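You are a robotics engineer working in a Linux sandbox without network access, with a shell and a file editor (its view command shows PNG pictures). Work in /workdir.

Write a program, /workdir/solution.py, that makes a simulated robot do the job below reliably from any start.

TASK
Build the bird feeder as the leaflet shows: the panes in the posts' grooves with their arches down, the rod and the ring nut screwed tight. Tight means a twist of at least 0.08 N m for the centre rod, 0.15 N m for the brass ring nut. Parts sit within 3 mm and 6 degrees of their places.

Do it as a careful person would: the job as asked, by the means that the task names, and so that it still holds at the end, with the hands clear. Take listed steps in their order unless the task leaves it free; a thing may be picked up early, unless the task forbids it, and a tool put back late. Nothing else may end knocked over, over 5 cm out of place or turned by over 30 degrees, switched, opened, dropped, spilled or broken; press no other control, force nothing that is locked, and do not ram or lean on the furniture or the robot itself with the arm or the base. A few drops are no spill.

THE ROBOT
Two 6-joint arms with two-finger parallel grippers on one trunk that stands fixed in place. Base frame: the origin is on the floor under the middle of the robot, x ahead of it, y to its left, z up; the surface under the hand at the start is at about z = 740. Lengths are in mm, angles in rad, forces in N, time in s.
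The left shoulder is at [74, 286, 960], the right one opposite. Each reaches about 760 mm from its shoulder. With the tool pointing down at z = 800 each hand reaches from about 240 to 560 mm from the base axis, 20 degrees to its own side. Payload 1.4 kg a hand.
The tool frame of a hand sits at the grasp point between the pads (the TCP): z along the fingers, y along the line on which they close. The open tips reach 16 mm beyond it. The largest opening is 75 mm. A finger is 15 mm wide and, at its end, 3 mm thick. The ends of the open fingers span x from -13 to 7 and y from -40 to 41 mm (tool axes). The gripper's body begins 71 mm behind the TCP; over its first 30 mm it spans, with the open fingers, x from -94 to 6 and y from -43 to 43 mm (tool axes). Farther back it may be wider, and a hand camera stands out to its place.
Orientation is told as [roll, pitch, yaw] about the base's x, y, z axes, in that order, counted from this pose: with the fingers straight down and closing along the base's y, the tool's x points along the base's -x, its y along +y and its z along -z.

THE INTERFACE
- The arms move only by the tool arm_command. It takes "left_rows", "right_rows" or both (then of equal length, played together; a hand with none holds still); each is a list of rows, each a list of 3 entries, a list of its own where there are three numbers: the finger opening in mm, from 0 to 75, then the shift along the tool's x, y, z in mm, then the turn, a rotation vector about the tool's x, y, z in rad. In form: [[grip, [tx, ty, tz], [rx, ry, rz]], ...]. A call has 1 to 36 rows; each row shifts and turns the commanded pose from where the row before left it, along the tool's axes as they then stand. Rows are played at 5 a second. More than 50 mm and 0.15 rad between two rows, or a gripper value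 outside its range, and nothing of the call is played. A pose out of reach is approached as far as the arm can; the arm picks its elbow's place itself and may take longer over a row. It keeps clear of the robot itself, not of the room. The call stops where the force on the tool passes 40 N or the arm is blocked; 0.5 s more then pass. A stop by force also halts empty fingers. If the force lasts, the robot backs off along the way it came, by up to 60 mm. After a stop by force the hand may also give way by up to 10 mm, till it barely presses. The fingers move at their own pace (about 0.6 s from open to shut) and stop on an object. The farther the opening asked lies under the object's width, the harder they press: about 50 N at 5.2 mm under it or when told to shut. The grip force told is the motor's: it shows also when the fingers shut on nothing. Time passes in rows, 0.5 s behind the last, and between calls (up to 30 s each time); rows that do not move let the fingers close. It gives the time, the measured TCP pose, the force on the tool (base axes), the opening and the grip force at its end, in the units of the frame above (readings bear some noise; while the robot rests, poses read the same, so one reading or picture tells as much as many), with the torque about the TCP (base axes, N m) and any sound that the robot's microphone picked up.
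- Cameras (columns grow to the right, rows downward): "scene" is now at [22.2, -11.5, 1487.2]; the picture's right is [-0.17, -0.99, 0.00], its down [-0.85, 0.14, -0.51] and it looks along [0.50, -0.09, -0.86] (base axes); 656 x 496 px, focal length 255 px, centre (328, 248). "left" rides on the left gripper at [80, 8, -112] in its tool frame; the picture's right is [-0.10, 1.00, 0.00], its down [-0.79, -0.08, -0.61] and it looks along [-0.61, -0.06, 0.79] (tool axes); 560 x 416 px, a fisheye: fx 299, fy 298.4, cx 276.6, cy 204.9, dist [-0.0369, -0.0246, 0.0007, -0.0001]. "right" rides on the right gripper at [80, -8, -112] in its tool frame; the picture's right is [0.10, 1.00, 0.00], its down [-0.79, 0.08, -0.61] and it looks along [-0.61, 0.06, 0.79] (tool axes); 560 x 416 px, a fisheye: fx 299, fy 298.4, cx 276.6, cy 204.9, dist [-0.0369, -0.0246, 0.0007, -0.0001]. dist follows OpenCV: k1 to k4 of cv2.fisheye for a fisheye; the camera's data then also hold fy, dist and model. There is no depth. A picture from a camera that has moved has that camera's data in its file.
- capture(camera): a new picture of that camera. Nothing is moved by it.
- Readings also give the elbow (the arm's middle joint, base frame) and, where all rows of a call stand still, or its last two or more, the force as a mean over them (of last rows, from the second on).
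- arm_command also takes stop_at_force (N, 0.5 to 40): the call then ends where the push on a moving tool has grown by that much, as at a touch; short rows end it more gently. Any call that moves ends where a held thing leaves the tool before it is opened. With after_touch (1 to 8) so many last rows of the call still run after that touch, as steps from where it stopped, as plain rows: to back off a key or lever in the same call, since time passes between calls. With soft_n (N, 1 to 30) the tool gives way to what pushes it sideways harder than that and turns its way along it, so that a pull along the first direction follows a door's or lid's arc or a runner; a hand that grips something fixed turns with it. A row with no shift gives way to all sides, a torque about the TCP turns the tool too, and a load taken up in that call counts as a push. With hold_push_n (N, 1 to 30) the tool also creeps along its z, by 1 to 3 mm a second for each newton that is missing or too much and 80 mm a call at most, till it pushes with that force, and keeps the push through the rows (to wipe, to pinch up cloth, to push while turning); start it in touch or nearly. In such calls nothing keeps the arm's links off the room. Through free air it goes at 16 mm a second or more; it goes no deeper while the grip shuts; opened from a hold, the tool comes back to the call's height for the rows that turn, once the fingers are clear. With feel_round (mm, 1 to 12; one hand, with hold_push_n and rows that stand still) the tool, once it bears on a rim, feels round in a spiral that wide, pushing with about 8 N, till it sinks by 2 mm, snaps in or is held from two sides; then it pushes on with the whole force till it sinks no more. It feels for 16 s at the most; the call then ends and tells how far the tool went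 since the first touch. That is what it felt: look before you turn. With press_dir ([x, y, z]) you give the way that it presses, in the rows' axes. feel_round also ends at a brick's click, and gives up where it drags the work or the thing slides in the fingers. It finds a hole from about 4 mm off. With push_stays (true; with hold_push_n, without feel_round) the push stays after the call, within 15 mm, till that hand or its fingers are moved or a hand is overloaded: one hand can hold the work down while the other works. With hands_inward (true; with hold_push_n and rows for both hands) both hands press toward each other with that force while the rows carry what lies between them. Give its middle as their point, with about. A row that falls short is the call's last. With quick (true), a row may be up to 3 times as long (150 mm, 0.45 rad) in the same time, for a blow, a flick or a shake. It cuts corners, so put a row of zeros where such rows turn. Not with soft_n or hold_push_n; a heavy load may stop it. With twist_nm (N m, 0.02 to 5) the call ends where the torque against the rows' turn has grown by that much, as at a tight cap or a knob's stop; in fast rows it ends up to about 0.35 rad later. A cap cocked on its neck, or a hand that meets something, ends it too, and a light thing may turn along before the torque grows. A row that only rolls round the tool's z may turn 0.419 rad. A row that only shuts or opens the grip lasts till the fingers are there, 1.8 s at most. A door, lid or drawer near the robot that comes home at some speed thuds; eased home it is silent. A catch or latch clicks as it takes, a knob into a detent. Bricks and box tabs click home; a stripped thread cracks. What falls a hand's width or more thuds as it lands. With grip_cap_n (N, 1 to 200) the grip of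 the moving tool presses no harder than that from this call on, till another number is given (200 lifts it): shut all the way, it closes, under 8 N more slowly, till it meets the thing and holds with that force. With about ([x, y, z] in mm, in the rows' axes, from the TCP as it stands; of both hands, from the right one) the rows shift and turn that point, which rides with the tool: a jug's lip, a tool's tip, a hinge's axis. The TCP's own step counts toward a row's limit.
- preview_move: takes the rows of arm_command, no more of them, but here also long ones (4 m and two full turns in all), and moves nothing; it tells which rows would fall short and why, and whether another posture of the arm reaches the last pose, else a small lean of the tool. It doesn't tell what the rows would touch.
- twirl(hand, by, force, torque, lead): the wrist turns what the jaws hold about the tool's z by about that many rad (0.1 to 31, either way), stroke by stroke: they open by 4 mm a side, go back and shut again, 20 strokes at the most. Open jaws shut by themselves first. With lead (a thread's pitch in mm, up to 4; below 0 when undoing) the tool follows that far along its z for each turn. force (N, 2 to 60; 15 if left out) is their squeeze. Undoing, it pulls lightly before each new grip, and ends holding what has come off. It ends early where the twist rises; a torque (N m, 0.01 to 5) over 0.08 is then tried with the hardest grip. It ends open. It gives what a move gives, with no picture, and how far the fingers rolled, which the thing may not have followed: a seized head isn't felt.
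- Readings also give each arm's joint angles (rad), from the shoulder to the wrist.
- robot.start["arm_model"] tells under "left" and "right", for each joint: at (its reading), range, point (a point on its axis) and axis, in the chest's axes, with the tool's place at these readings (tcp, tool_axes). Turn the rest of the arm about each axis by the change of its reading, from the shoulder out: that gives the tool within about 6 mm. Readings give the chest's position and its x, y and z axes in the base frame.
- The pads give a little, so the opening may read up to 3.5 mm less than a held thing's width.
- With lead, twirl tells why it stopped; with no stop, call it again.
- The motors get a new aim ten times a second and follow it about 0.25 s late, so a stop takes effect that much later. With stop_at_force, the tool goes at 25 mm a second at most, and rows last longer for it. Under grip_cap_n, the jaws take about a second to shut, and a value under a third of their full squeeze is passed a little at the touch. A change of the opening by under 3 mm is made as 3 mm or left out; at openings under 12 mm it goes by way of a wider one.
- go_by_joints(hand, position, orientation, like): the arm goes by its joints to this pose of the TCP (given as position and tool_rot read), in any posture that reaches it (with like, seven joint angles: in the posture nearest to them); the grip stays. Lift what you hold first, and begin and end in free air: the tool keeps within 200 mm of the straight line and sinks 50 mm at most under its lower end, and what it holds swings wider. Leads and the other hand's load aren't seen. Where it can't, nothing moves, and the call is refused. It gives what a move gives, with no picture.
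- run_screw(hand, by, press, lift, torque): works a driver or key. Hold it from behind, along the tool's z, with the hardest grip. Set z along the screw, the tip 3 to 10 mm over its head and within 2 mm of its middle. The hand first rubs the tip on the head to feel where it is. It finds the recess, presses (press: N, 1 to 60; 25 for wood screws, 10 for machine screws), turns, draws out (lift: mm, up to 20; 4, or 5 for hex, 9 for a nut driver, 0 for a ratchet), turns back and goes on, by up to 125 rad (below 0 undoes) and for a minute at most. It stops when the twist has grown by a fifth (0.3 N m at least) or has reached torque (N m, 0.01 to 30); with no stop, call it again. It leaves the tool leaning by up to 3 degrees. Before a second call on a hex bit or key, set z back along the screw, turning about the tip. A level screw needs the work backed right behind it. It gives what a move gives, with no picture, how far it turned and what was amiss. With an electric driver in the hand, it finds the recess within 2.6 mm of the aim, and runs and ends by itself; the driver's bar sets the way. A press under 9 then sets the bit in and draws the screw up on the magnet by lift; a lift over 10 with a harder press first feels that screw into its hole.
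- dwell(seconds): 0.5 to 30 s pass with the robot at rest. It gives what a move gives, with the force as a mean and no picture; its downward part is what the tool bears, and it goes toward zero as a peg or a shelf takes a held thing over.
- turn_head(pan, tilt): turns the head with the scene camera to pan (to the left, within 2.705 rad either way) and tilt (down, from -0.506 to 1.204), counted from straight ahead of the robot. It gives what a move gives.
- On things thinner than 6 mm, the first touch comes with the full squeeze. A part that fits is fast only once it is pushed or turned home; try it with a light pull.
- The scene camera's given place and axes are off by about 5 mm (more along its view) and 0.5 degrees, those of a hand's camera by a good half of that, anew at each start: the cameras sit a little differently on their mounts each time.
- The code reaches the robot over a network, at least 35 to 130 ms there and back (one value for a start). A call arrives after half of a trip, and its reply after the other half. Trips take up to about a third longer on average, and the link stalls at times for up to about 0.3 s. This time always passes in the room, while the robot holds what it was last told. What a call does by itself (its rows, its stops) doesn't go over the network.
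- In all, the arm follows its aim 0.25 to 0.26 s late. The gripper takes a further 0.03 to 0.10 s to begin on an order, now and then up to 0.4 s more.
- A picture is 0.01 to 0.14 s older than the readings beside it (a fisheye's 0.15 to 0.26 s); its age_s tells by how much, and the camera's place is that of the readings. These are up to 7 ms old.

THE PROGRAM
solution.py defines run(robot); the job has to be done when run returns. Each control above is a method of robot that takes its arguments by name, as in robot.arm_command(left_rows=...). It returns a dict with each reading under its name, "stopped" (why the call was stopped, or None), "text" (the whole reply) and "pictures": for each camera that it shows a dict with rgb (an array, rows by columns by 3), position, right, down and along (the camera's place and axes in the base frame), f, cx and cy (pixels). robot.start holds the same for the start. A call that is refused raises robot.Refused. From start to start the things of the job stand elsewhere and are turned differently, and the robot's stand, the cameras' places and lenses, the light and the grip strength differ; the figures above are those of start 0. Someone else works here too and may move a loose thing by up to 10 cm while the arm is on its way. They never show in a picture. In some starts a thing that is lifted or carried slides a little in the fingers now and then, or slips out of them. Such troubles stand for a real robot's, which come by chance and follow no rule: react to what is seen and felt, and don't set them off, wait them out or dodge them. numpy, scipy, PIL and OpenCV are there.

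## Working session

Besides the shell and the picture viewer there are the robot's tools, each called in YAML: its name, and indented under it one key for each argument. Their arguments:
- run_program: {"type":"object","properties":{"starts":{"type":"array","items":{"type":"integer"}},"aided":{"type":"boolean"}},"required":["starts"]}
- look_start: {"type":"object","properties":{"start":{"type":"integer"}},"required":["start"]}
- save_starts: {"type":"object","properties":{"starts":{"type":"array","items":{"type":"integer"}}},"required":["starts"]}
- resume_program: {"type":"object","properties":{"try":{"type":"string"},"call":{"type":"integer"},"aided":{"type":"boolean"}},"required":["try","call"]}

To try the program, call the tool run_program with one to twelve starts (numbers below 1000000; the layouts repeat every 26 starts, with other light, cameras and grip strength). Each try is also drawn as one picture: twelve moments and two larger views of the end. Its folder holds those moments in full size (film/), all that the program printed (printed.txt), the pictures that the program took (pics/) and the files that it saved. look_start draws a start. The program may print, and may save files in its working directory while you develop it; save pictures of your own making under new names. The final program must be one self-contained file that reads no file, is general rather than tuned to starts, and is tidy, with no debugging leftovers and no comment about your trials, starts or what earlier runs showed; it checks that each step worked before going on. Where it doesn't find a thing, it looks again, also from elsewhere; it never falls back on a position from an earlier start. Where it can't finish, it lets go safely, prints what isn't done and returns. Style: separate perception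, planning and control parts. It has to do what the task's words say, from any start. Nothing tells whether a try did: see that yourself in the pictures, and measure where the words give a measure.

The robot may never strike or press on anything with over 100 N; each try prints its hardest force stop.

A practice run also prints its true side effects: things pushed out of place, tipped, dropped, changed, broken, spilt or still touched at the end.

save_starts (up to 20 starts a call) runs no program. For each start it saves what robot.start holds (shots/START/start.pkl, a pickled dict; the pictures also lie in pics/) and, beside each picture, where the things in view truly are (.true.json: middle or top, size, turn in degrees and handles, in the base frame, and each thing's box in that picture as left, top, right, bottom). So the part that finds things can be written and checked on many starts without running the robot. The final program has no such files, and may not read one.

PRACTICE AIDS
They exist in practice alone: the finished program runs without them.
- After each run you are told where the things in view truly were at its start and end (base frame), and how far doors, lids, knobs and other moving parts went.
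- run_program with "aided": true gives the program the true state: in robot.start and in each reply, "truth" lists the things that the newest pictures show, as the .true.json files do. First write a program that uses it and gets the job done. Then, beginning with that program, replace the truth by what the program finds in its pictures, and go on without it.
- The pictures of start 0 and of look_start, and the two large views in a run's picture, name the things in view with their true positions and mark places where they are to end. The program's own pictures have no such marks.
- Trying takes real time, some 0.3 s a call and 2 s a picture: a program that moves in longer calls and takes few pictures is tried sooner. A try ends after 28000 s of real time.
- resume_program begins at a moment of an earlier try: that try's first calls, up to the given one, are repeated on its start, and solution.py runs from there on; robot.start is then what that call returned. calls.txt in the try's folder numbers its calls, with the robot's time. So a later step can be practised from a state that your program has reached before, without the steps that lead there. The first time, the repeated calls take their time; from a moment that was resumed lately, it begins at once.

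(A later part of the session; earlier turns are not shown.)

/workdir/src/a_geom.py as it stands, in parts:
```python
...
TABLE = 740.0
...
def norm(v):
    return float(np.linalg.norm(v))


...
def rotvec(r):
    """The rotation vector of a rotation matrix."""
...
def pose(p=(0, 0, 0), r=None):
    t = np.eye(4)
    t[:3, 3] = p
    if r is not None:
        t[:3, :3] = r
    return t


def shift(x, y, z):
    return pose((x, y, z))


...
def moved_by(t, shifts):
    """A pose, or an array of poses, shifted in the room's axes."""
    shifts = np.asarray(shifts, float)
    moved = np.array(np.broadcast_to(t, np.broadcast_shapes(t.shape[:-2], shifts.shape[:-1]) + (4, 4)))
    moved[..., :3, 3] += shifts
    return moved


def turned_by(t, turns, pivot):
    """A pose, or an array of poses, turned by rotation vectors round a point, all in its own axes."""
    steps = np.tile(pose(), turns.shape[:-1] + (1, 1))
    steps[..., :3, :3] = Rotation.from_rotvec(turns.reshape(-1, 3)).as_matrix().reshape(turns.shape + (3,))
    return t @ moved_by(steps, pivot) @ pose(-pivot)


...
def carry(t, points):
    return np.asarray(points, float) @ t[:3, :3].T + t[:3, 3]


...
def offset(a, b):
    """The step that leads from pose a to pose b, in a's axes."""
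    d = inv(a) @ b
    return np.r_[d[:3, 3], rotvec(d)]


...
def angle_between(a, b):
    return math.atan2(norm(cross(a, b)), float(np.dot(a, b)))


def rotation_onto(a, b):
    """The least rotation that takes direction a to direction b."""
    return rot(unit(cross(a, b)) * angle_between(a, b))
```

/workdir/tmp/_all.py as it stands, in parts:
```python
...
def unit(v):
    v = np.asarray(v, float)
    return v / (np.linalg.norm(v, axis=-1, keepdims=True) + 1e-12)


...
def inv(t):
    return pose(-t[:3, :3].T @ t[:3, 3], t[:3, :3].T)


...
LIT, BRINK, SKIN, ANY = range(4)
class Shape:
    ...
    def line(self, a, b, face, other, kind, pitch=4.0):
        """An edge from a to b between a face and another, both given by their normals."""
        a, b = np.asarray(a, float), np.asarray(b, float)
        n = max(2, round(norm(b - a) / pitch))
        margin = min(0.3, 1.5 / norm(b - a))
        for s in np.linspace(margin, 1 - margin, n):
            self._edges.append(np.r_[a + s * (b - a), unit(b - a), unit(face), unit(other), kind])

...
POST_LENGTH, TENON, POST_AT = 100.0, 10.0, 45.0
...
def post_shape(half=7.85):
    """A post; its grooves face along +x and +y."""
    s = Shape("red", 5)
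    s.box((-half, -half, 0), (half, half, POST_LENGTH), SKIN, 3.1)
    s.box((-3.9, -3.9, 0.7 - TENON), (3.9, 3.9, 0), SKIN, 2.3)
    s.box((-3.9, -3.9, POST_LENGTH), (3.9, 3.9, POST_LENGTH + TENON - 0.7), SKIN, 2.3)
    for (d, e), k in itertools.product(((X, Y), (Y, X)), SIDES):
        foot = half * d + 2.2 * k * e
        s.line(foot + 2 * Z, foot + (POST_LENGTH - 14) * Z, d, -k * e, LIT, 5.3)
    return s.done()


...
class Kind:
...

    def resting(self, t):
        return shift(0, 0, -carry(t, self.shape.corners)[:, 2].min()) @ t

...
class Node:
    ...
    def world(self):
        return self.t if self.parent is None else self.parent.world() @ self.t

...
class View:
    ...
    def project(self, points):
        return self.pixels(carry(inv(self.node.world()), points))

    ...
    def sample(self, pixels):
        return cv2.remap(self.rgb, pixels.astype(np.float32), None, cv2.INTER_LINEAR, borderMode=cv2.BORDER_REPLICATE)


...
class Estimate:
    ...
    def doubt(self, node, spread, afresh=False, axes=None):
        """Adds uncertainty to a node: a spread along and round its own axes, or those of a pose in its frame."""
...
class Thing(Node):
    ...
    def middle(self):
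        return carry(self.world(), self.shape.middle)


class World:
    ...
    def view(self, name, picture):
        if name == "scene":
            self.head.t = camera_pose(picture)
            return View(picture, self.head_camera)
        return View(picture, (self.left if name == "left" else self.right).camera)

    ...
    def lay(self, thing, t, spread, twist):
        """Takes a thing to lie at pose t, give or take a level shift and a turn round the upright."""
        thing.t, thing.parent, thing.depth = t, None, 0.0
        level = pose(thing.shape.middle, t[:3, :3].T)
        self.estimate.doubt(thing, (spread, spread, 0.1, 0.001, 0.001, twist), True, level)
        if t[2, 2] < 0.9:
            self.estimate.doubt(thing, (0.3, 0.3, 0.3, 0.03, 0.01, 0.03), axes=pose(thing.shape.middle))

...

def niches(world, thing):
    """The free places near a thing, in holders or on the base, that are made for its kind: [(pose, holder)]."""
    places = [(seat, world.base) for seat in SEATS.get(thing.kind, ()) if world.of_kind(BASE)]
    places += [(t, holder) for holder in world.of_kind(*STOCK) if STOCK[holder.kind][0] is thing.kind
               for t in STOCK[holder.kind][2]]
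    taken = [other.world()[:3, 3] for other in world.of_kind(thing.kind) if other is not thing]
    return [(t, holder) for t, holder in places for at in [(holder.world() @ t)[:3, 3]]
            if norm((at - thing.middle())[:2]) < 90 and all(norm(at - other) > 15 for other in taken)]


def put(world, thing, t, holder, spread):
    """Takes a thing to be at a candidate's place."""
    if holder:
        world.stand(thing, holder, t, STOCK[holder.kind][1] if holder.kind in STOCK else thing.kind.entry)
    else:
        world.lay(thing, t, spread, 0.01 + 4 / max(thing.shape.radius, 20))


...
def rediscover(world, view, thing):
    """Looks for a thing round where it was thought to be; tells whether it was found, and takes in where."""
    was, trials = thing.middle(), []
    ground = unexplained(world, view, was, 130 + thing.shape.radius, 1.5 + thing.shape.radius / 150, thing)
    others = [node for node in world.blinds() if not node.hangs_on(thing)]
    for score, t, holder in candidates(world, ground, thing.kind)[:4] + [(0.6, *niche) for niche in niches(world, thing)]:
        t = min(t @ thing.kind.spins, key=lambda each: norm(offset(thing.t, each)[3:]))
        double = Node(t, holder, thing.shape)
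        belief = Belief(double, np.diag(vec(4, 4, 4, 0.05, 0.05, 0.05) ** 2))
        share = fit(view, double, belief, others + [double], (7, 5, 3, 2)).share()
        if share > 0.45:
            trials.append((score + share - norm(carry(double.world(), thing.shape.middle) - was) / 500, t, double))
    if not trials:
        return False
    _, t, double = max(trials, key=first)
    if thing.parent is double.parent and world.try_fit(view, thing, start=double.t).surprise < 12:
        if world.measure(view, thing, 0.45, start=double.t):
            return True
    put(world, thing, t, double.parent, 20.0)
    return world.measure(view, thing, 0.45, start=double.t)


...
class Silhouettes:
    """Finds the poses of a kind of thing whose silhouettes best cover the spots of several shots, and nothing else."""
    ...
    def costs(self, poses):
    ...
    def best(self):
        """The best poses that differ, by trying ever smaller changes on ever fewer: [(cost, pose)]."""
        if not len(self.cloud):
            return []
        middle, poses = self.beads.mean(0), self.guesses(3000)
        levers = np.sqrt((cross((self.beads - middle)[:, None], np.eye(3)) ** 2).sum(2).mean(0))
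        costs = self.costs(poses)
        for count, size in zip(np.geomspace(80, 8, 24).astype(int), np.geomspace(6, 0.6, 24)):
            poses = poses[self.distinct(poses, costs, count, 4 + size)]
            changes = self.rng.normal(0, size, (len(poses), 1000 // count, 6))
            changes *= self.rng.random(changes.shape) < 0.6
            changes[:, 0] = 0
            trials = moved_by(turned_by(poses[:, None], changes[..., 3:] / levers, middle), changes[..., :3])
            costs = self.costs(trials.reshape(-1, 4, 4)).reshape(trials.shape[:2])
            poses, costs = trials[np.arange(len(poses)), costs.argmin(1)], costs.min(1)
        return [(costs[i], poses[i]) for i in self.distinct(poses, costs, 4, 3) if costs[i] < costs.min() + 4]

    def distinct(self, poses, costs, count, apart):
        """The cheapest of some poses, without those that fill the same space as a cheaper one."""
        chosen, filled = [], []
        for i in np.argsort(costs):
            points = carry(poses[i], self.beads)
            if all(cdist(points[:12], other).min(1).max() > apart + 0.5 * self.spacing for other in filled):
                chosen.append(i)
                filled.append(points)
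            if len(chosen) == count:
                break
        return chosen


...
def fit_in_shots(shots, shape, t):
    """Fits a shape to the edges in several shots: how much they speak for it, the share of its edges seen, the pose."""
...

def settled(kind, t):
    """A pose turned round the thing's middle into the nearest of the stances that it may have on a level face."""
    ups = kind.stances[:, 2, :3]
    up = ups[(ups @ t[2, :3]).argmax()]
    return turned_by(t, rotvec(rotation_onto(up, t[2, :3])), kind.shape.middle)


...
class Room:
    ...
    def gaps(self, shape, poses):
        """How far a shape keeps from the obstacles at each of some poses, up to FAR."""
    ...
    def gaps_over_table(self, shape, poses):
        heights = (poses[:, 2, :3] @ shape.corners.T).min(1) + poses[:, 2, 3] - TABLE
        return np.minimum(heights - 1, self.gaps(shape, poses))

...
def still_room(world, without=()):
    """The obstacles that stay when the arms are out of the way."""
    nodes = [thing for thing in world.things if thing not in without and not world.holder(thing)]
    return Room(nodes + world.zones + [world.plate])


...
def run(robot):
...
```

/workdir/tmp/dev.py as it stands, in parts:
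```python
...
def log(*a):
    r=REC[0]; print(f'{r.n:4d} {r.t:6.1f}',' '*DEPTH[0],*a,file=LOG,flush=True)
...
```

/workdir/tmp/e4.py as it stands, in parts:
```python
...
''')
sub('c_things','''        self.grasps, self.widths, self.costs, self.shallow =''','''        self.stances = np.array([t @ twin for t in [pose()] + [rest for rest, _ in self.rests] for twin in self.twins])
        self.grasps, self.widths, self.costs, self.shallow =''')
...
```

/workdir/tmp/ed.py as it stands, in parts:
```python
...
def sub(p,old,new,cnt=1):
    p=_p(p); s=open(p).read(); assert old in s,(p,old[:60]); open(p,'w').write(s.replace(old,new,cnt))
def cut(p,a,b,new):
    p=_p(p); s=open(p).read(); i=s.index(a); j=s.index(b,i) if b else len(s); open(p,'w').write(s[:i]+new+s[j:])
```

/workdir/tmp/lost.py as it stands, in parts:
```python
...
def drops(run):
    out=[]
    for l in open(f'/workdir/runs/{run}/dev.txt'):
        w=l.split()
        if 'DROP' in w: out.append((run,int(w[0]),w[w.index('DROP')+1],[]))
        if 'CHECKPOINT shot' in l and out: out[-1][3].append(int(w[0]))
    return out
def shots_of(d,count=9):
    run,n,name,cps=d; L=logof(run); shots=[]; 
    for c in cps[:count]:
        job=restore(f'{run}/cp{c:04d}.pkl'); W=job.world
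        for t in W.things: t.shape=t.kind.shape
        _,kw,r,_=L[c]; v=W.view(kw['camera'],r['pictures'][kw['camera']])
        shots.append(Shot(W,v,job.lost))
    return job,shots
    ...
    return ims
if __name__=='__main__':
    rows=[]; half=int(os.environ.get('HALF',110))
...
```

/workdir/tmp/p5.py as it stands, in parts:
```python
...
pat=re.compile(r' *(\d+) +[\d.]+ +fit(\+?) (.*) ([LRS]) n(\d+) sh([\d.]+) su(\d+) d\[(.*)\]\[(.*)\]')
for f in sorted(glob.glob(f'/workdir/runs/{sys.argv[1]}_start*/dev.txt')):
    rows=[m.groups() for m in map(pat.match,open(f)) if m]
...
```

```bash
cd /workdir/runs; for d in 02[3456]_start*; do grep -v " fit\|glide off" $d/dev.txt | grep -B4 "held thing left" | sed -E "s/ +/ /g; s/^/$d: /" | cut -c1-130; done | head -70; grep -n "Refused\|left the tool" -r /workdir/src | head
```

```text
025_start1:  320 802.7 take right[-1. -3. 34.]z[ 0.1 0.38 -0.92] cup
025_start1:  321 809.1 close_on right[-1. -3. 34.]z[ 0.1 0.38 -0.92] cup
025_start1:  326 818.6 grip (0,20.00) right tcp[241. 103.2 786.5] gap34.6 F 16.7 M 0.03 0.03 spring -0.02
025_start1:  328 819.9 approach
025_start1:  329 823.0 TROUBLE the right arm stopped: stopped in row 5 (right hand): the held thing left the tool; the commanded p
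025_start2:  938 1732.3 take right[ 2. 14. 20.]z[-0. -1. 0.] perch
025_start2:  938 1732.3 close_on right[ 2. 14. 20.]z[-0. -1. 0.] perch
025_start2:  943 1738.3 grip (0,200.00) right tcp[ 298.9 -474.9 760.6] gap10.2 F 60.3 M 0.04 0.01 spring -0.01
025_start2:  945 1739.5 put_down right [ 324.7 -466.5 745.2]
025_start2:  946 1743.8 TROUBLE the right arm stopped: stopped in row 14 (right hand): the held thing left the tool; the commanded
026_start14:  21 60.3 take left[ 2. -44. 20.]z[ 0. 0. -1.] frame
026_start14:  22 67.7 close_on left[ 2. -44. 20.]z[ 0. 0. -1.] frame
026_start14:  27 74.8 grip (0,200.00) left tcp[301.9 245.1 756.1] gap27.4 F 54.1 M 0.05 0.03 spring 0.01
026_start14:  29 76.0 put_down left [285.6 328.2 740. ]
026_start14:  30 79.6 TROUBLE the left arm stopped: stopped in row 9 (left hand): the held thing left the tool; the commanded pose
026_start29:  759 1501.4 -> None h 108.4 err[-5.59 -2.49][-0. 29. 4.] bias[0. 0. 0.]
026_start29:  759 1501.4 descend 99.50
026_start29:  760 1502.9 -> None h 98.6 err[0.13 0.95][ 6. 8. -1.] bias[-0.1 -0.6 0. ]
026_start29:  760 1502.9 align 84.50 [0. 0.]
026_start29:  765 1510.7 TROUBLE the left arm stopped: stopped in row 6 (left hand): the held thing left the tool; the commanded p
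026_start37:  659 1310.2 take right[35. 15. -0.]z[-0. -0.89 0.46] perch
026_start37:  659 1310.2 close_on right[35. 15. -0.]z[-0. -0.89 0.46] perch
026_start37:  664 1326.8 grip (0,200.00) right tcp[ 475.8 -374.7 759.5] gap8.8 F 49.8 M 0.05 -0.02 spring 0.01
026_start37:  666 1328.0 hand_over right [ 0.28 0.38 2.08 -0.62 0.95 -1.33] left[-1. 3. 30.]z[-0. -0.31 -0.95]
026_start37:  667 1330.2 TROUBLE the right arm stopped: stopped in row 4 (right hand): the held thing left the tool; the commanded
026_start38:  27 81.3 take left[-51. 16. 22.]z[ 0.6 -0.79 -0.12] perch
026_start38:  28 89.9 close_on left[-51. 16. 22.]z[ 0.6 -0.79 -0.12] perch
026_start38:  33 100.0 grip (0,200.00) left tcp[370. -72.2 759.5] gap10.6 F 54.2 M -0.04 -0.01 spring 0.01
026_start38:  35 101.2 rake left perch
026_start38:  36 104.9 TROUBLE the left arm stopped: stopped in row 11 (left hand): the held thing left the tool; the commanded po
/workdir/src/m_drive.py:38:            except self.robot.Refused as refusal:
```

```bash
cd /workdir; sed -n 1,156p src/b_shape.py | grep -n "def \|class " ; grep -n "def line" -A14 src/b_shape.py; grep -n "look_round(" src/*.py | cut -c1-150; cat tmp/q7.py; cat tmp/ed.py
```

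```text
10:class Shape:
17:    def __init__(self, colour, grain=8.0):
21:    def solid(self, corners):
26:    def line(self, a, b, face, other, kind, pitch=4.0):
34:    def square(self, x, y, z, half_x, half_y, hole=False, pitch=4.0):
41:    def mortise(self, x, y, z, half, chamfer):
48:    def bore(self, t, radius, chamfer=0.0):
56:    def circle(self, t, radius, face, other, kind):
63:    def box(self, low, high, kind=None, pitch=4.0):
68:    def edges_of_box(self, low, high, kind, pitch):
77:    def cone(self, t, z0, r0, z1, r1, kind=SKIN, ends=(True, True)):
89:    def done(self):
101:    def beads(self):
115:    def outline(self, eye):
143:    def hides(self, eye, points, swell=0.0):
154:    def distance(self, points):
26:    def line(self, a, b, face, other, kind, pitch=4.0):
27-        """An edge from a to b between a face and another, both given by their normals."""
28-        a, b = np.asarray(a, float), np.asarray(b, float)
29-        n = max(2, round(norm(b - a) / pitch))
30-        margin = min(0.3, 1.5 / norm(b - a))
31-        for s in np.linspace(margin, 1 - margin, n):
32-            self._edges.append(np.r_[a + s * (b - a), unit(b - a), unit(face), unit(other), kind])
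33-
34-    def square(self, x, y, z, half_x, half_y, hole=False, pitch=4.0):
35-        """The LIT border of a level face, or of a hole in it."""
36-        for d, e, half, length in ((X, Y, half_x, half_y), (Y, X, half_y, half_x)):
37-            for s in (-1, 1):
38-                middle = vec(x, y, z) + s * half * d
39-                self.line(middle - length * e, middle + length * e, Z, -s * d if hole else s * d, LIT, pitch)
40-
src/n_skills.py:57:    def look_round(self, arm, thing, distances, point=None):
src/n_skills.py:102:        for view, marks in self.look_round(arm, thing, (160 + size, 220 + size, 260 + size)):
src/o_fit.py:200:            for view, _ in self.hands.look_round(self.arm, self.thing, [150 + self.kind.shape.radius] * 2):
src/p_job.py:33:                    for view, marks in self.hands.look_round(arm, world.base, (280, 240, 170, 170))]
from cp import *
ims=[]
def rect(v,T,u,w,o,ur,wr,s):
    a,b=np.meshgrid(np.arange(*ur,1/s),np.arange(wr[1],wr[0],-1/s)); P=carry(T,o+a[...,None]*u+b[...,None]*w)
    im=np.ascontiguousarray(v.sample(v.project(P))[...,::-1].astype(np.uint8))
    for x in np.arange(math.ceil(ur[0]/10)*10,ur[1],10):
        for z in np.arange(math.ceil(wr[0]/10)*10,wr[1],10): cv2.circle(im,(int((x-ur[0])*s),int((wr[1]-z)*s)),1,(0,0,255) if x and z else (0,255,255),-1)
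    return im
A=[];B=[]
for run in ('026_start16','026_start17','026_start18'):
    cps=[l.split() for l in open(f'/workdir/runs/{run}/dev.txt') if 'CHECKPOINT' in l]; L=load(run)
    posts=[int(c[0]) for c in cps if c[-1]=='post']; panes=[int(c[0]) for c in cps if c[-1]=='pane']
    for cp in posts+panes:
        W=restore(f'{run}/cp{cp:04d}.pkl').world
        for i,(nm,kw,r,tag) in enumerate(L[:cp+30]):
            if 'left_position' in r and i>cp-40: W.read(r)
            if nm=='capture' and i>=cp-3 and kw['camera']!='scene':
                v=W.view(kw['camera'],r['pictures'][kw['camera']])
                for t in W.of_kind(POST,PANE):
                    if t.seat is None: continue
                    T=t.world(); e=carry(inv(T),v.eye())
                    if t.kind is PANE and v.inside(v.project(carry(T,vec(0,0,10))),50):
                        d=e-(0,0,10); vis=not any(o.shape.hides(carry(inv(o.world()),v.eye()),carry(inv(o.world())@T,np.array([[x,0,8.] for x in(-20,0,20)])),0).any() for o in W.blinds() if o is not t)
                        if vis: A.append((norm(d)/abs(unit(d)[1]),run,cp,rect(v,T,X,Z,Y*1.5*np.sign(e[1]),(-45,45),(-5,35),4.4)))
                    if t.kind is POST and cp in posts and v.inside(v.project(carry(T,vec(0,0,50))),90):
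                        d=e-(0,0,70)
                        for n,u in((X,Y),(Y,X)):
                            if d@n>0: B.append((norm(d)/(unit(d)@n)**2,run,cp,rect(v,T,u,Z,n*7.85,(-15,15),(-5,115),4.4)))
def top(A,n):
    A.sort(key=first); o=[];s=set()
    for a in A:
        if a[1:3] not in s: s.add(a[1:3]); o.append(a[3])
    return o[:n]
a=top(A,6); b=top(B,6); a=np.vstack([np.hstack(a[i:i+2]) for i in(0,2,4)]); b=np.hstack(b); h=min(len(a),len(b))
cv2.imwrite('o.png',np.hstack([a[:h],b[:h]]))
def _p(p): return '/workdir/'+p if '.' in p else '/workdir/src/'+p+'.py'
def sub(p,old,new,cnt=1):
    p=_p(p); s=open(p).read(); assert old in s,(p,old[:60]); open(p,'w').write(s.replace(old,new,cnt))
def cut(p,a,b,new):
    p=_p(p); s=open(p).read(); i=s.index(a); j=s.index(b,i) if b else len(s); open(p,'w').write(s[:i]+new+s[j:])
```

```bash
cd /workdir/tmp; OMP_NUM_THREADS=1 python3 q7.py; sed -n 100,156p ../src/b_shape.py
```

```text
    def beads(self):
        """Small balls (x, y, z, radius) spread over the surface; they stand for the shape when it is moved."""
        beads = []
        for _, corners, grain in self.solids:
            points = [corners]
            for a, b, c in corners[ConvexHull(corners).simplices]:
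                n = math.ceil(2 * max(norm(b - a), norm(c - a), norm(c - b)) / grain)
                u, v = np.triu_indices(n + 1)
                points.append(a + np.outer(u / n, b - a) + np.outer(1 - v / n, c - a))
            points = np.vstack(points)
            points = points[np.unique(np.floor(points / grain), axis=0, return_index=True)[1]]
            beads.append(np.c_[points, np.full(len(points), 0.35 * grain)])
        return np.vstack(beads)

    def outline(self, eye):
        """The edges that face an eye: their points, the directions along, outward and off the surface, and kinds."""
        e = self.edges
        sight = unit(eye - e[:, :3])
        face, other = (e[:, 6:9] * sight).sum(1), (e[:, 9:12] * sight).sum(1)
        lit = e[:, 12:] <= BRINK
        shown = np.choose(np.minimum(e[:, 12], 2).astype(int), [face > 0.2, (face > 0.2) & (other < 0), face * other < 0])
        outward = unit(np.where(lit, e[:, 9:12] - e[:, 6:9] * (e[:, 6:9] * e[:, 9:12]).sum(1, keepdims=True),
                                e[:, 6:9] + e[:, 9:12]))
        rows = [np.c_[e[:, :6], outward, np.where(lit, 2 * e[:, 6:9], 0.3 * outward), e[:, 12]][shown]]
        for t, z0, r0, z1, r1, kind in self.rounds:
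            x, y, z = carry(inv(t), eye)
            cosine = (r0 + (r1 - r0) * (z - z0) / (z1 - z0)) / (math.hypot(x, y) + 1e-9)
            if abs(cosine) > 0.97:
                continue
            length = math.hypot(z1 - z0, r1 - r0)
            margin = min(0.3, 1.5 / length)
            s = np.linspace(margin, 1 - margin, max(2, round(length / 3)))[:, None]
            for side in (-1, 1):
                a = math.atan2(y, x) + side * math.acos(cosine)
                out = vec(math.cos(a), math.sin(a), 0)
                p0, p1 = carry(t, [out * r0 + Z * z0, out * r1 + Z * z1])
                out = unit(t[:3, :3] @ (out + Z * (r0 - r1) / (z1 - z0)))
                rest = np.r_[unit(p1 - p0), out, 0.3 * out, kind]
                rows.append(np.c_[p0 + s * (p1 - p0), np.tile(rest, (len(s), 1))])
        rows = np.vstack(rows)
        return rows[:, :3], rows[:, 3:6], rows[:, 6:9], rows[:, 9:12], rows[:, 12].astype(int)

    def hides(self, eye, points, swell=0.0):
        """Which points the solids hide from an eye (all in the shape's frame)."""
        normals, offsets = self.planes[..., :3], self.planes[..., 3]
        start = (normals @ eye + offsets - swell)[..., None]
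        slope = normals @ (points - eye).T
        with np.errstate(divide="ignore", invalid="ignore"):
            s = -start / slope
        enter = np.where(slope < 0, s, -np.inf).max(1)
        leave = np.where(slope >= 0, s, np.inf).min(1)
        return ((enter < leave) & (enter < 1) & (leave > 0)).any(0)

    def distance(self, points):
        """A lower bound of each point's distance from the solids (in the shape's frame)."""
        return (self.planes[..., :3] @ points.T + self.planes[..., 3:]).max(1).min(0)
```

View /workdir/tmp/o.png

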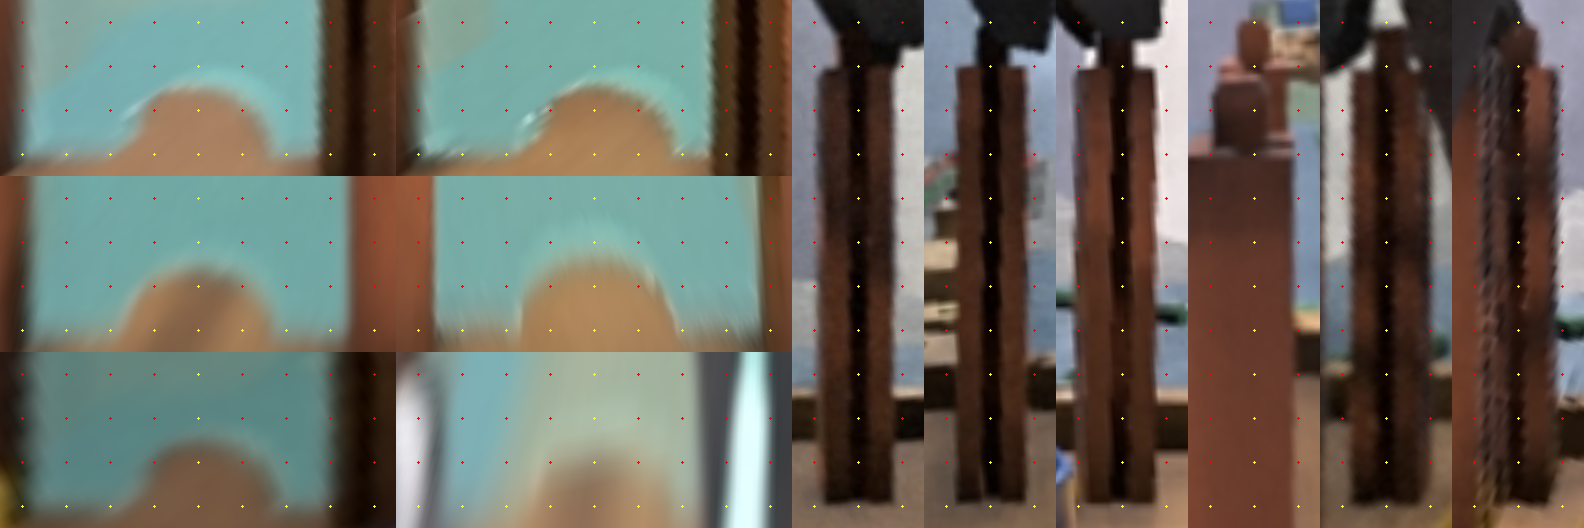

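```bash
cd /workdir/tmp; cat > e1.py <<'EOF'
from ed import *
sub('c_things','''        foot = half * d + 2.2 * k * e
        s.line(foot + 2 * Z, foot + (POST_LENGTH - 14) * Z, d, -k * e, LIT, 5.3)
''','''        for wide, low, high, pitch in ((2.2, 0.5, 88, 5.3), (3.25, 91, 100, 2.3)):
            s.line(half * d + wide * k * e + low * Z, half * d + wide * k * e + high * Z, d, -k * e, LIT, pitch)
''')
sub('c_things','"""A post; its grooves face along +x and +y."""','"""A post; its grooves face along +x and +y, and widen at the top."""')
sub('c_things','''    def resting(self, t):''','''    def apart(self, a, b):
        """How far its middle lies apart in two poses, and how far it is turned, its symmetry aside."""
        angles = [norm(offset(a, b @ spin)[3:]) for spin in self.spins] if self.folds else [angle_between(a[:3, 2], b[:3, 2])]
        return norm(carry(a - b, self.shape.middle)), min(angles)

    def settled(self, t):
        """A pose turned round the middle into the nearest of the stances that it may have on a level face."""
        ups = self.stances[:, 2, :3]
        return turned_by(t, rotvec(rotation_onto(ups[(ups @ t[2, :3]).argmax()], t[2, :3])), self.shape.middle)

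    def resting(self, t):''')
cut('h_lost','def settled(kind, t):',None,'''def likely_poses(world, shots, thing, rng):
    """The poses that suit several shots best and in which a thing rests on something: [(merit, share seen, pose)]."""
    kind, room = thing.kind, still_room(world, [thing])
    places = [holder.world() @ t for t, holder in niches(world, thing, 300)]

    def trial(start):
        merit, share, t = fit_in_shots(shots, kind.shape, start)
        housed = any(np.less(kind.apart(place, t), (12, 0.3)).all() for place in places)
        gap = 0 if housed else room.gaps_over_table(kind.shape, t[None])[0]
        return merit - 5 * outlines.costs(t[None])[0] - 8 * max(abs(gap + 2) - 4, 0) + 3 * t[2, 2], share, t

    outlines = Silhouettes(shots, kind, rng)
    trials = [trial(start) for t in outlines.best() for start in (t, kind.settled(t))] + [trial(t) for t in places]
    best = max(trials, key=first, default=(0, 0, None))
    if best[1] > 0.25:
        trials += [trial(best[2] @ twin) for twin in kind.twins]
    return sorted(trials, key=first, reverse=True)


def take_to_lie(world, thing, t):
    """Takes a thing to be at a pose that was found for it: in a niche, at rest on the table, or lying anyhow."""
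    kind, room, level = thing.kind, still_room(world, [thing]), thing.kind.settled(t)
    thing.t, thing.parent = t, None
    for place, holder in niches(world, thing, 10):
        if np.less(kind.apart(holder.world() @ place, t), (3, 0.1)).all():
            return put(world, thing, place, holder, 0)
    level = shift(0, 0, TABLE) @ kind.resting(level)
    if np.less(kind.apart(level, t), (4, 0.1)).all():
        world.lay(thing, level, 1.5, 0.02)
    else:
        world.estimate.doubt(thing, (1.5, 1.5, 1.5, 0.02, 0.02, 0.03), True, pose(kind.shape.middle))
    rises = np.arange(0, 45, 4)
    thing.depth = rises[np.argmax(np.minimum(room.gaps(kind.shape, moved_by(thing.t, np.outer(rises, Z))), 3))]


def recover(world, shots, thing, rng):
    """Takes a thing to be where several shots show it, if they do; gives the lead of that pose over others, or None."""
    trials = likely_poses(world, shots, thing, rng)
    if not trials or trials[0][1] < 0.38:
        return None
    merit, _, t = trials[0]
    take_to_lie(world, thing, t)
    return merit - max([other for other, _, each in trials if np.greater(thing.kind.apart(t, each), (6, 0.3)).any()],
                       default=0)
''')
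sub('h_lost','''without those that fill''','''without those that fill''')
sub('h_lost','''"""The best poses that differ, by trying ever smaller changes on ever fewer: [(cost, pose)]."""''','''"""The best poses that differ, by trying ever smaller changes on ever fewer."""''')
sub('h_lost','return [(costs[i], poses[i]) for i in','return [poses[i] for i in')
sub('g_find','def niches(world, thing):','def niches(world, thing, reach):')
sub('g_find','[:2]) < 90 and','[:2]) < reach and')
sub('g_find','niches(world, thing)]','niches(world, thing, 90)]')
EOF
python3 e1.py; sed -n 120,128p ../src/a_geom.py; sed -n 154,160p ../src/a_geom.py; cat lib.py | head -20
cat > r4.py <<'EOF'
from lost import *
from multiprocessing import Pool
def one(run):
    out=[]
    for d in drops(run):
        if len(d[3])<3 or (len(sys.argv)>2 and d[2] not in sys.argv[2:]): continue
        job,shots=shots_of(d); W=job.world; th=job.lost; s=f'{run[4:]}/{d[1]} {d[2]}'; t00=th.t
        for k in (3,len(shots)):
            th.t=t00; th.parent=None
            t0=time.process_time(); tr=likely_poses(W,shots[:k],th,np.random.default_rng(1))
            if not tr: s+=' | none'; continue
            m,share,t=tr[0]; lead=m-max([o for o,_,e in tr if np.greater(th.kind.apart(t,e),(6,.3)).any()],default=0)
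            gap=still_room(W,[th]).gaps_over_table(th.shape,t[None])[0]; take_to_lie(W,th,t)
            s+=f' | {share:.2f} {th.middle().round().astype(int)} {th.world()[2,:3].round(2)} m{m:.0f} l{lead:.0f} g{gap:.1f} d{th.depth:.0f} {time.process_time()-t0:.0f}s'
        out.append(' '.join(s.split()).replace('[ ','['))
    return '\n'.join(out)
if __name__=='__main__':
    for s in Pool(2).map(one,sorted(os.path.basename(p) for p in glob.glob(f'/workdir/runs/{sys.argv[1]}_start*'))): print(s)
EOF
OMP_NUM_THREADS=1 python3 r4.py 027
```

```text
    back[..., :3, :3] = np.swapaxes(ts[..., :3, :3], -1, -2)
    back[..., :3, 3:] = -back[..., :3, :3] @ ts[..., :3, 3:]
    back[..., 3, 3] = 1
    return back


def carry(t, points):
    return np.asarray(points, float) @ t[:3, :3].T + t[:3, 3]

def angle_between(a, b):
    return math.atan2(norm(cross(a, b)), float(np.dot(a, b)))


def rotation_onto(a, b):
    """The least rotation that takes direction a to direction b."""
    return rot(unit(cross(a, b)) * angle_between(a, b))
import glob,pickle,sys,time
_src=''.join(open(f).read() for f in sorted(glob.glob('/workdir/src/[a-z]_*.py')))
import os
if open('/workdir/tmp/_all.py').read()!=_src: open('/workdir/tmp/_all.%d'%os.getpid(),'w').write(_src); os.replace('/workdir/tmp/_all.%d'%os.getpid(),'/workdir/tmp/_all.py')
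from _all import *
np.set_printoptions(precision=3,suppress=True,linewidth=200)
def campose(P): 
    M=np.stack([P['right'],P['down'],P['along']],1); u,_,vt=np.linalg.svd(M); return pose(P['position'],u@vt)
def draw(view,traces,scale=2,crop=None,flip=True):
    im=cv2.resize(view.rgb.astype(np.uint8)[:,:,::-1],None,fx=scale,fy=scale,interpolation=cv2.INTER_CUBIC)
    for tr in traces:
        if not len(tr.points): continue
        now=view.project(carry(tr.thing.world(),tr.points)); ok=(np.abs(tr.misfit())<1)&(tr.strength>0)
        for u,o in zip(now,ok): cv2.circle(im,tuple(np.rint(((u+.5)*scale-.5)*16).astype(int)),14,(0,255,0) if o else (0,0,255),-1,cv2.LINE_AA,4)
    if flip: im=im[::-1,::-1]
    if crop: im=im[int(crop[1]*scale):int(crop[3]*scale),int(crop[0]*scale):int(crop[2]*scale)]
    return np.ascontiguousarray(im)
def grid(ims,cols,out):
    ims=list(ims)
    while len(ims)%cols: ims.append(np.zeros_like(ims[0]))
start1/33 washer | 0.74 [446 271 784] [-0.01 -0.02 1. ] m123 l3 g-2.0 d8 3s | 0.78 [447 271 784] [0. 0.01 -1. ] m211 l3 g-1.6 d8 4s
start1/55 perch | 0.85 [212 164 745] [-0. 1. 0.04] m147 l45 g-2.5 d0 2s | 0.84 [212 163 745] [-0. 1. 0.04] m274 l108 g-1.9 d0 2s
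start1/76 roof | 0.89 [421 225 810] [0. -0.28 0.96] m311 l218 g-3.5 d12 2s | 0.90 [421 225 810] [-0. -0.28 0.96] m525 l282 g-3.6 d12 3s
start1/96 pane | 0.88 [317 4 742] [-0. -1. -0.] m215 l78 g-1.3 d0 2s | 0.84 [318 4 742] [0. 1. 0.] m346 l136 g-1.1 d0 2s
start1/115 pane | 0.74 [291 -165 748] [0.16 0.99 -0.01] m153 l62 g-1.3 d4 2s | 0.70 [291 -165 748] [-0.16 -0.99 -0.01] m251 l113 g-1.0 d8 2s
start1/134 post | 0.88 [344 -220 799] [0. -0. 1.] m270 l1 g-1.6 d16 2s | 0.90 [343 -220 799] [0. -0. 1.] m432 l0 g-1.5 d16 3s
start1/165 post | 0.88 [429 -52 817] [0.01 -0.01 -1. ] m244 l3 g-1.3 d8 2s | 0.90 [429 -52 817] [0.01 -0.01 -1. ] m428 l4 g-1.0 d8 4s
start1/184 rod | 0.70 [411 46 847] [-0. -0. 1.] m-2 l1 g12.9 d0 3s | 0.84 [411 46 833] [-0. 0. 1.] m270 l148 g-3.9 d0 4s
start2/33 perch | 0.75 [276 112 748] [-0. 0.98 -0.2 ] m144 l78 g-1.7 d0 2s | 0.70 [274 112 746] [0. -1. -0.04] m229 l133 g-0.6 d0 3s
start2/53 post | 0.76 [352 -258 748] [-1. -0. -0.] m184 l17 g-1.7 d24 4s | 0.81 [352 -258 748] [-1. -0. -0.] m330 l10 g-0.9 d24 4s
start2/72 pane | 0.83 [384 -24 774] [0.02 -0.9 -0.44] m249 l86 g-1.9 d8 1s | 0.81 [384 -23 774] [0.02 -0.9 -0.44] m389 l148 g-1.9 d8 2s
start2/91 pane | 0.85 [250 68 751] [-0.04 -0.98 0.17] m172 l81 g-3.2 d8 2s | 0.84 [251 66 752] [-0.03 -0.98 0.17] m338 l142 g-2.1 d20 2s
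start2/111 post | 0.69 [448 -28 773] [0.04 -1. 0. ] m150 l2 g-2.4 d8 2s | 0.76 [447 -28 773] [-1. 0.01 0. ] m256 l7 g-1.5 d8 3s
start2/130 rod | 0.51 [348 -123 907] [0.07 0.02 1. ] m-172 l19 g25.0 d0 2s | 0.67 [117 -535 747] [-0. 1. 0.] m-57 l52 g-4.7 d0 3s
start2/154 cup | 0.71 [222 293 757] [0. 0. 1.] m105 l37 g0.3 d0 2s | 0.75 [223 293 757] [0. -0. 1.] m102 l63 g0.6 d0 3s
start2/173 frame | 0.87 [436 105 785] [-0. 0. 1.] m339 l214 g-3.1 d8 3s | 0.86 [436 105 785] [-0. 0. 1.] m504 l305 g-3.1 d8 4s
start3/34 washer | 0.63 [492 -14 770] [0.03 0.03 1. ] m102 l15 g-2.6 d8 2s | 0.73 [491 -14 770] [0. -0.03 -1. ] m198 l1 g-2.2 d8 3s
start3/54 pane | 0.81 [226 -22 742] [0. 1. 0.] m152 l76 g0.3 d0 2s | 0.77 [226 -23 742] [-0. 1. 0.] m273 l138 g0.1 d0 2s
start3/85 post | 0.86 [572 -184 748] [-0. -1. 0.] m204 l8 g-0.7 d0 3s | 0.89 [571 -184 748] [-1. -0. -0.] m328 l2 g-0.7 d0 3s
start3/104 post | 0.69 [477 -49 780] [0.03 0.99 0.13] m180 l7 g-1.3 d8 2s | 0.71 [477 -49 780] [0.02 0.99 0.14] m310 l12 g-1.4 d8 3s
start3/124 frame | 0.59 [314 182 751] [0.01 -0.01 1. ] m139 l37 g3.0 d0 2s | 0.60 [315 183 746] [0. 0. 1.] m254 l85 g0.8 d0 2s
start3/144 pane | 0.80 [224 -155 742] [0. 1. 0.] m228 l105 g-0.5 d16 1s | 0.70 [224 -155 742] [-0. -1. 0.] m283 l147 g-0.5 d16 2s
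start3/165 perch | 0.84 [272 -207 746] [-0. -1. -0.04] m208 l58 g-3.2 d12 2s | 0.82 [272 -207 747] [-0.04 -1. 0.05] m305 l168 g-3.2 d8 3s
start3/186 roof | 0.90 [417 38 807] [-0.07 0.02 1. ] m346 l131 g-4.1 d16 3s | 0.81 [418 35 765] [-0.08 -0.03 -1. ] m302 l296 g-12.9 d44 4s
start4/34 rod | 0.75 [469 -168 856] [0.01 -0.01 -1. ] m91 l12 g-7.7 d24 2s | 0.72 [469 -169 855] [0. -0. -1.] m145 l0 g-7.5 d24 3s
start4/53 post | 0.83 [482 -4 773] [1. -0.05 -0. ] m235 l1 g-1.8 d8 2s | 0.58 [482 -4 770] [-0.77 -0.64 0. ] m143 l6 g-7.6 d12 4s
start4/73 frame | 0.89 [382 88 772] [0. 0.44 0.9 ] m385 l221 g-2.2 d8 3s | 0.89 [382 88 772] [0. 0.44 0.9 ] m640 l351 g-2.3 d8 4s
start4/93 pane | 0.77 [300 -282 742] [-0. -1. -0.] m163 l76 g-1.0 d0 3s | 0.76 [300 -281 742] [0. 1. -0.] m277 l128 g-0.3 d0 3s
start4/114 perch | 0.70 [266 100 745] [-0. 1. 0.04] m155 l38 g-0.6 d0 2s | 0.73 [266 99 746] [0. -1. -0.04] m248 l493 g-0.5 d0 2s
start4/133 post | 0.81 [232 -230 750] [-0.99 -0.15 -0. ] m188 l3 g-0.0 d4 2s | 0.76 [232 -229 748] [0. -1. 0.] m299 l6 g0.1 d8 3s
start4/152 pane | 0.79 [240 -157 742] [0. 1. 0.] m194 l92 g-1.3 d24 2s | 0.75 [240 -157 742] [0. 1. 0.] m302 l135 g-1.4 d24 2s
start4/173 roof | 0.86 [413 19 809] [-0.05 0.02 1. ] m301 l122 g-5.5 d36 2s | 0.87 [413 20 810] [-0.06 0.02 1. ] m506 l186 g-5.2 d36 3s
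start5/33 nut | 0.65 [297 93 754] [0.15 0.99 0.01] m133 l53 g0.2 d0 2s | 0.64 [297 94 754] [0.17 0.99 0. ] m186 l199 g0.8 d0 3s
start5/53 pane | 0.24 [401 -361 789] [-0. 0. 1.] m-202 l17 g-15.4 d36 2s | 0.59 [253 -388 754] [-0.02 1. -0.09] m99 l64 g0.6 d4 4s
start5/72 pane | 0.64 [381 -212 755] [0.13 0.98 -0.15] m141 l92 g-2.2 d8 2s | 0.70 [381 -212 754] [0.13 0.98 -0.16] m277 l144 g-2.1 d8 3s
start5/93 cup | 0.69 [462 -129 774] [0.01 0.01 1. ] m128 l41 g-3.3 d8 3s | 0.69 [462 -129 774] [-0.01 0.02 1. ] m217 l47 g-3.1 d8 3s
start5/112 post | 0.81 [446 -79 799] [0. -0. 1.] m184 l4 g-0.3 d0 3s | 0.85 [446 -78 799] [0. -0. 1.] m379 l9 g-0.1 d0 6s
start5/147 washer | 0.77 [347 -123 745] [-0. 0. -1.] m114 l7 g-1.0 d0 3s | 0.52 [347 -123 745] [-0.08 0.1 0.99] m39 l25 g-2.8 d0 4s
start5/169 perch | 0.77 [365 -55 745] [-0. 1. 0.04] m179 l28 g-2.8 d0 2s | 0.80 [365 -55 746] [0. -1. -0.04] m302 l59 g-1.8 d0 2s
start6/32 perch | 0.83 [418 -37 785] [0.01 1. -0.03] m210 l61 g-2.0 d8 2s | 0.84 [418 -38 785] [0.01 1. -0.02] m343 l89 g-1.8 d8 3s
start6/56 cup | 0.78 [476 134 796] [0.01 -0.01 1. ] m178 l58 g-2.6 d8 1s | 0.73 [476 134 796] [0.01 0.01 1. ] m246 l74 g-2.4 d8 2s
start6/76 post | 0.82 [402 -174 817] [-0.01 -0.01 1. ] m246 l4 g-1.0 d8 2s | 0.84 [402 -174 817] [-0.02 -0.01 1. ] m400 l5 g-0.8 d4 3s
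start6/95 pane | 0.83 [335 53 764] [-0.01 -0.88 -0.47] m232 l83 g-1.8 d8 1s | 0.89 [335 53 764] [-0. -0.89 -0.47] m442 l168 g-2.0 d8 2s
start6/114 post | 0.76 [362 -211 758] [0.98 0.05 0.17] m164 l3 g-1.6 d8 2s | 0.76 [361 -212 758] [0.04 0.98 -0.18] m298 l8 g-1.4 d8 3s
start6/133 rod | 0.50 [408 -95 755] [0.27 0.95 0.16] m-12 l22 g-7.1 d12 3s | 0.58 [410 -91 747] [0. -1. -0.] m-7 l20 g-8.9 d24 4s
start6/152 pane | 0.86 [655 -146 742] [-0. -1. 0.] m226 l118 g-1.2 d16 2s | 0.90 [655 -146 742] [-0. -1. 0.] m411 l184 g-1.1 d16 2s
```

```bash
cd /workdir/tmp; cat > r5.py <<'EOF'
from lost import *
from multiprocessing import Pool
def meas(shot,t):
    out=[]
    e=carry(inv(t),shot.eye)
    for d,u in((X,Y),(Y,X)):
        c=unit(e-(0,0,50))@d
        if c<.3: continue
        r=[]
        for za,zb in(((92,98),(78,86)),((2,8),(14,22))):
            v=[]
            for z in(za,zb):
                P=carry(t,np.array([7.85*d+k*u+h*Z for k in np.linspace(-4.5,4.5,10) for h in np.linspace(*z,5)]))
                Q=carry(t,np.array([7.85*d+k*u+h*Z for k in (-6,6) for h in np.linspace(*z,5)]))
                g=lambda P:shot.view.sample(shot.view.project(P)[None])[0,:,0].mean()+8
                v.append(np.log(g(P)))
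            r.append(v[1]-v[0])
        out.append('c%.1f d%.0f %+.2f/%+.2f'%(c,norm(e-(0,0,50)),*r))
    return out
def one(run):
    out=[]
    for d in drops(run):
        if len(d[3])<3 or d[2]!='post': continue
        job,shots=shots_of(d); W=job.world; th=job.lost; s=f'{run[4:]}/{d[1]}'
        m,share,t=likely_poses(W,shots[:3],th,np.random.default_rng(1))[0]
        t=fit_in_shots(shots,th.shape,t)[2]
        out.append(s+' '+str(t[2,:3].round(1))+' '+' | '.join(x for sh in shots for x in meas(sh,t)))
    return '\n'.join(out)
if __name__=='__main__':
    for s in Pool(2).map(one,sorted(os.path.basename(p) for p in glob.glob(f'/workdir/runs/{sys.argv[1]}_start*'))): print(s)
EOF
OMP_NUM_THREADS=1 python3 r5.py 027
```

```text
start1/134 [ 0. -0.  1.] c0.6 d275 -0.01/+0.26 | c0.5 d275 +0.01/-0.11 | c0.8 d249 +0.01/+0.20 | c0.7 d219 +0.14/+0.21
start1/165 [ 0. -0. -1.] c0.7 d276 -0.03/-0.05 | c0.5 d221 -0.02/+0.02 | c0.9 d219 +0.04/-0.11
start2/53 [-1.  -0.1 -0. ] c0.8 d209 -0.09/+0.03
start2/111 [-0. -1.  0.] c0.8 d288 +0.17/+0.47 | c0.9 d220 +0.50/+0.01
start3/85 [-0. -1.  0.] c0.3 d307 -0.14/+0.05
start3/104 [0.  1.  0.1] c0.9 d361 -0.02/-0.07 | c0.8 d361 +0.04/+0.11 | c0.5 d361 -0.06/-0.09 | c0.5 d305 -0.07/-0.03 | c0.6 d229 -0.09/-0.02 | c0.4 d220 -0.23/+0.08 | c0.3 d220 +0.02/+0.10
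start4/53 [ 1. -0. -0.] c0.9 d365 +0.01/-0.11 | c0.7 d326 +0.06/-0.07 | c0.5 d340 +0.07/+0.12 | c0.3 d224 +0.13/+0.06 | c0.4 d224 +0.22/-0.09 | c0.8 d226 +0.07/-0.05
start4/133 [-1.  0. -0.] c0.8 d219 +0.02/-0.18
start5/112 [ 0. -0.  1.] c0.6 d275 -0.13/+0.13 | c0.6 d275 -0.08/+0.27 | c0.5 d249 -0.04/-0.10 | c1.0 d222 +0.00/+0.16 | c0.9 d226 -0.08/+0.06 | c0.4 d226 +0.01/+0.13
start6/76 [-0. -0.  1.] c0.3 d279 -0.03/-0.03 | c0.5 d279 -0.19/-0.17 | c0.5 d251 +0.01/-0.14 | c0.8 d221 -0.09/-0.11 | c0.5 d221 -0.02/+0.07 | c0.6 d231 +0.13/-0.14
start6/114 [1.  0.  0.2] c0.9 d349 -0.07/-0.12 | c0.9 d312 +0.01/-0.03 | c0.7 d212 -0.11/-0.34 | c0.6 d212 -0.15/+0.96 | c0.6 d221 -0.02/+0.04 | c0.8 d221 -0.13/+0.10 | c0.4 d221 -0.14/-0.06
```

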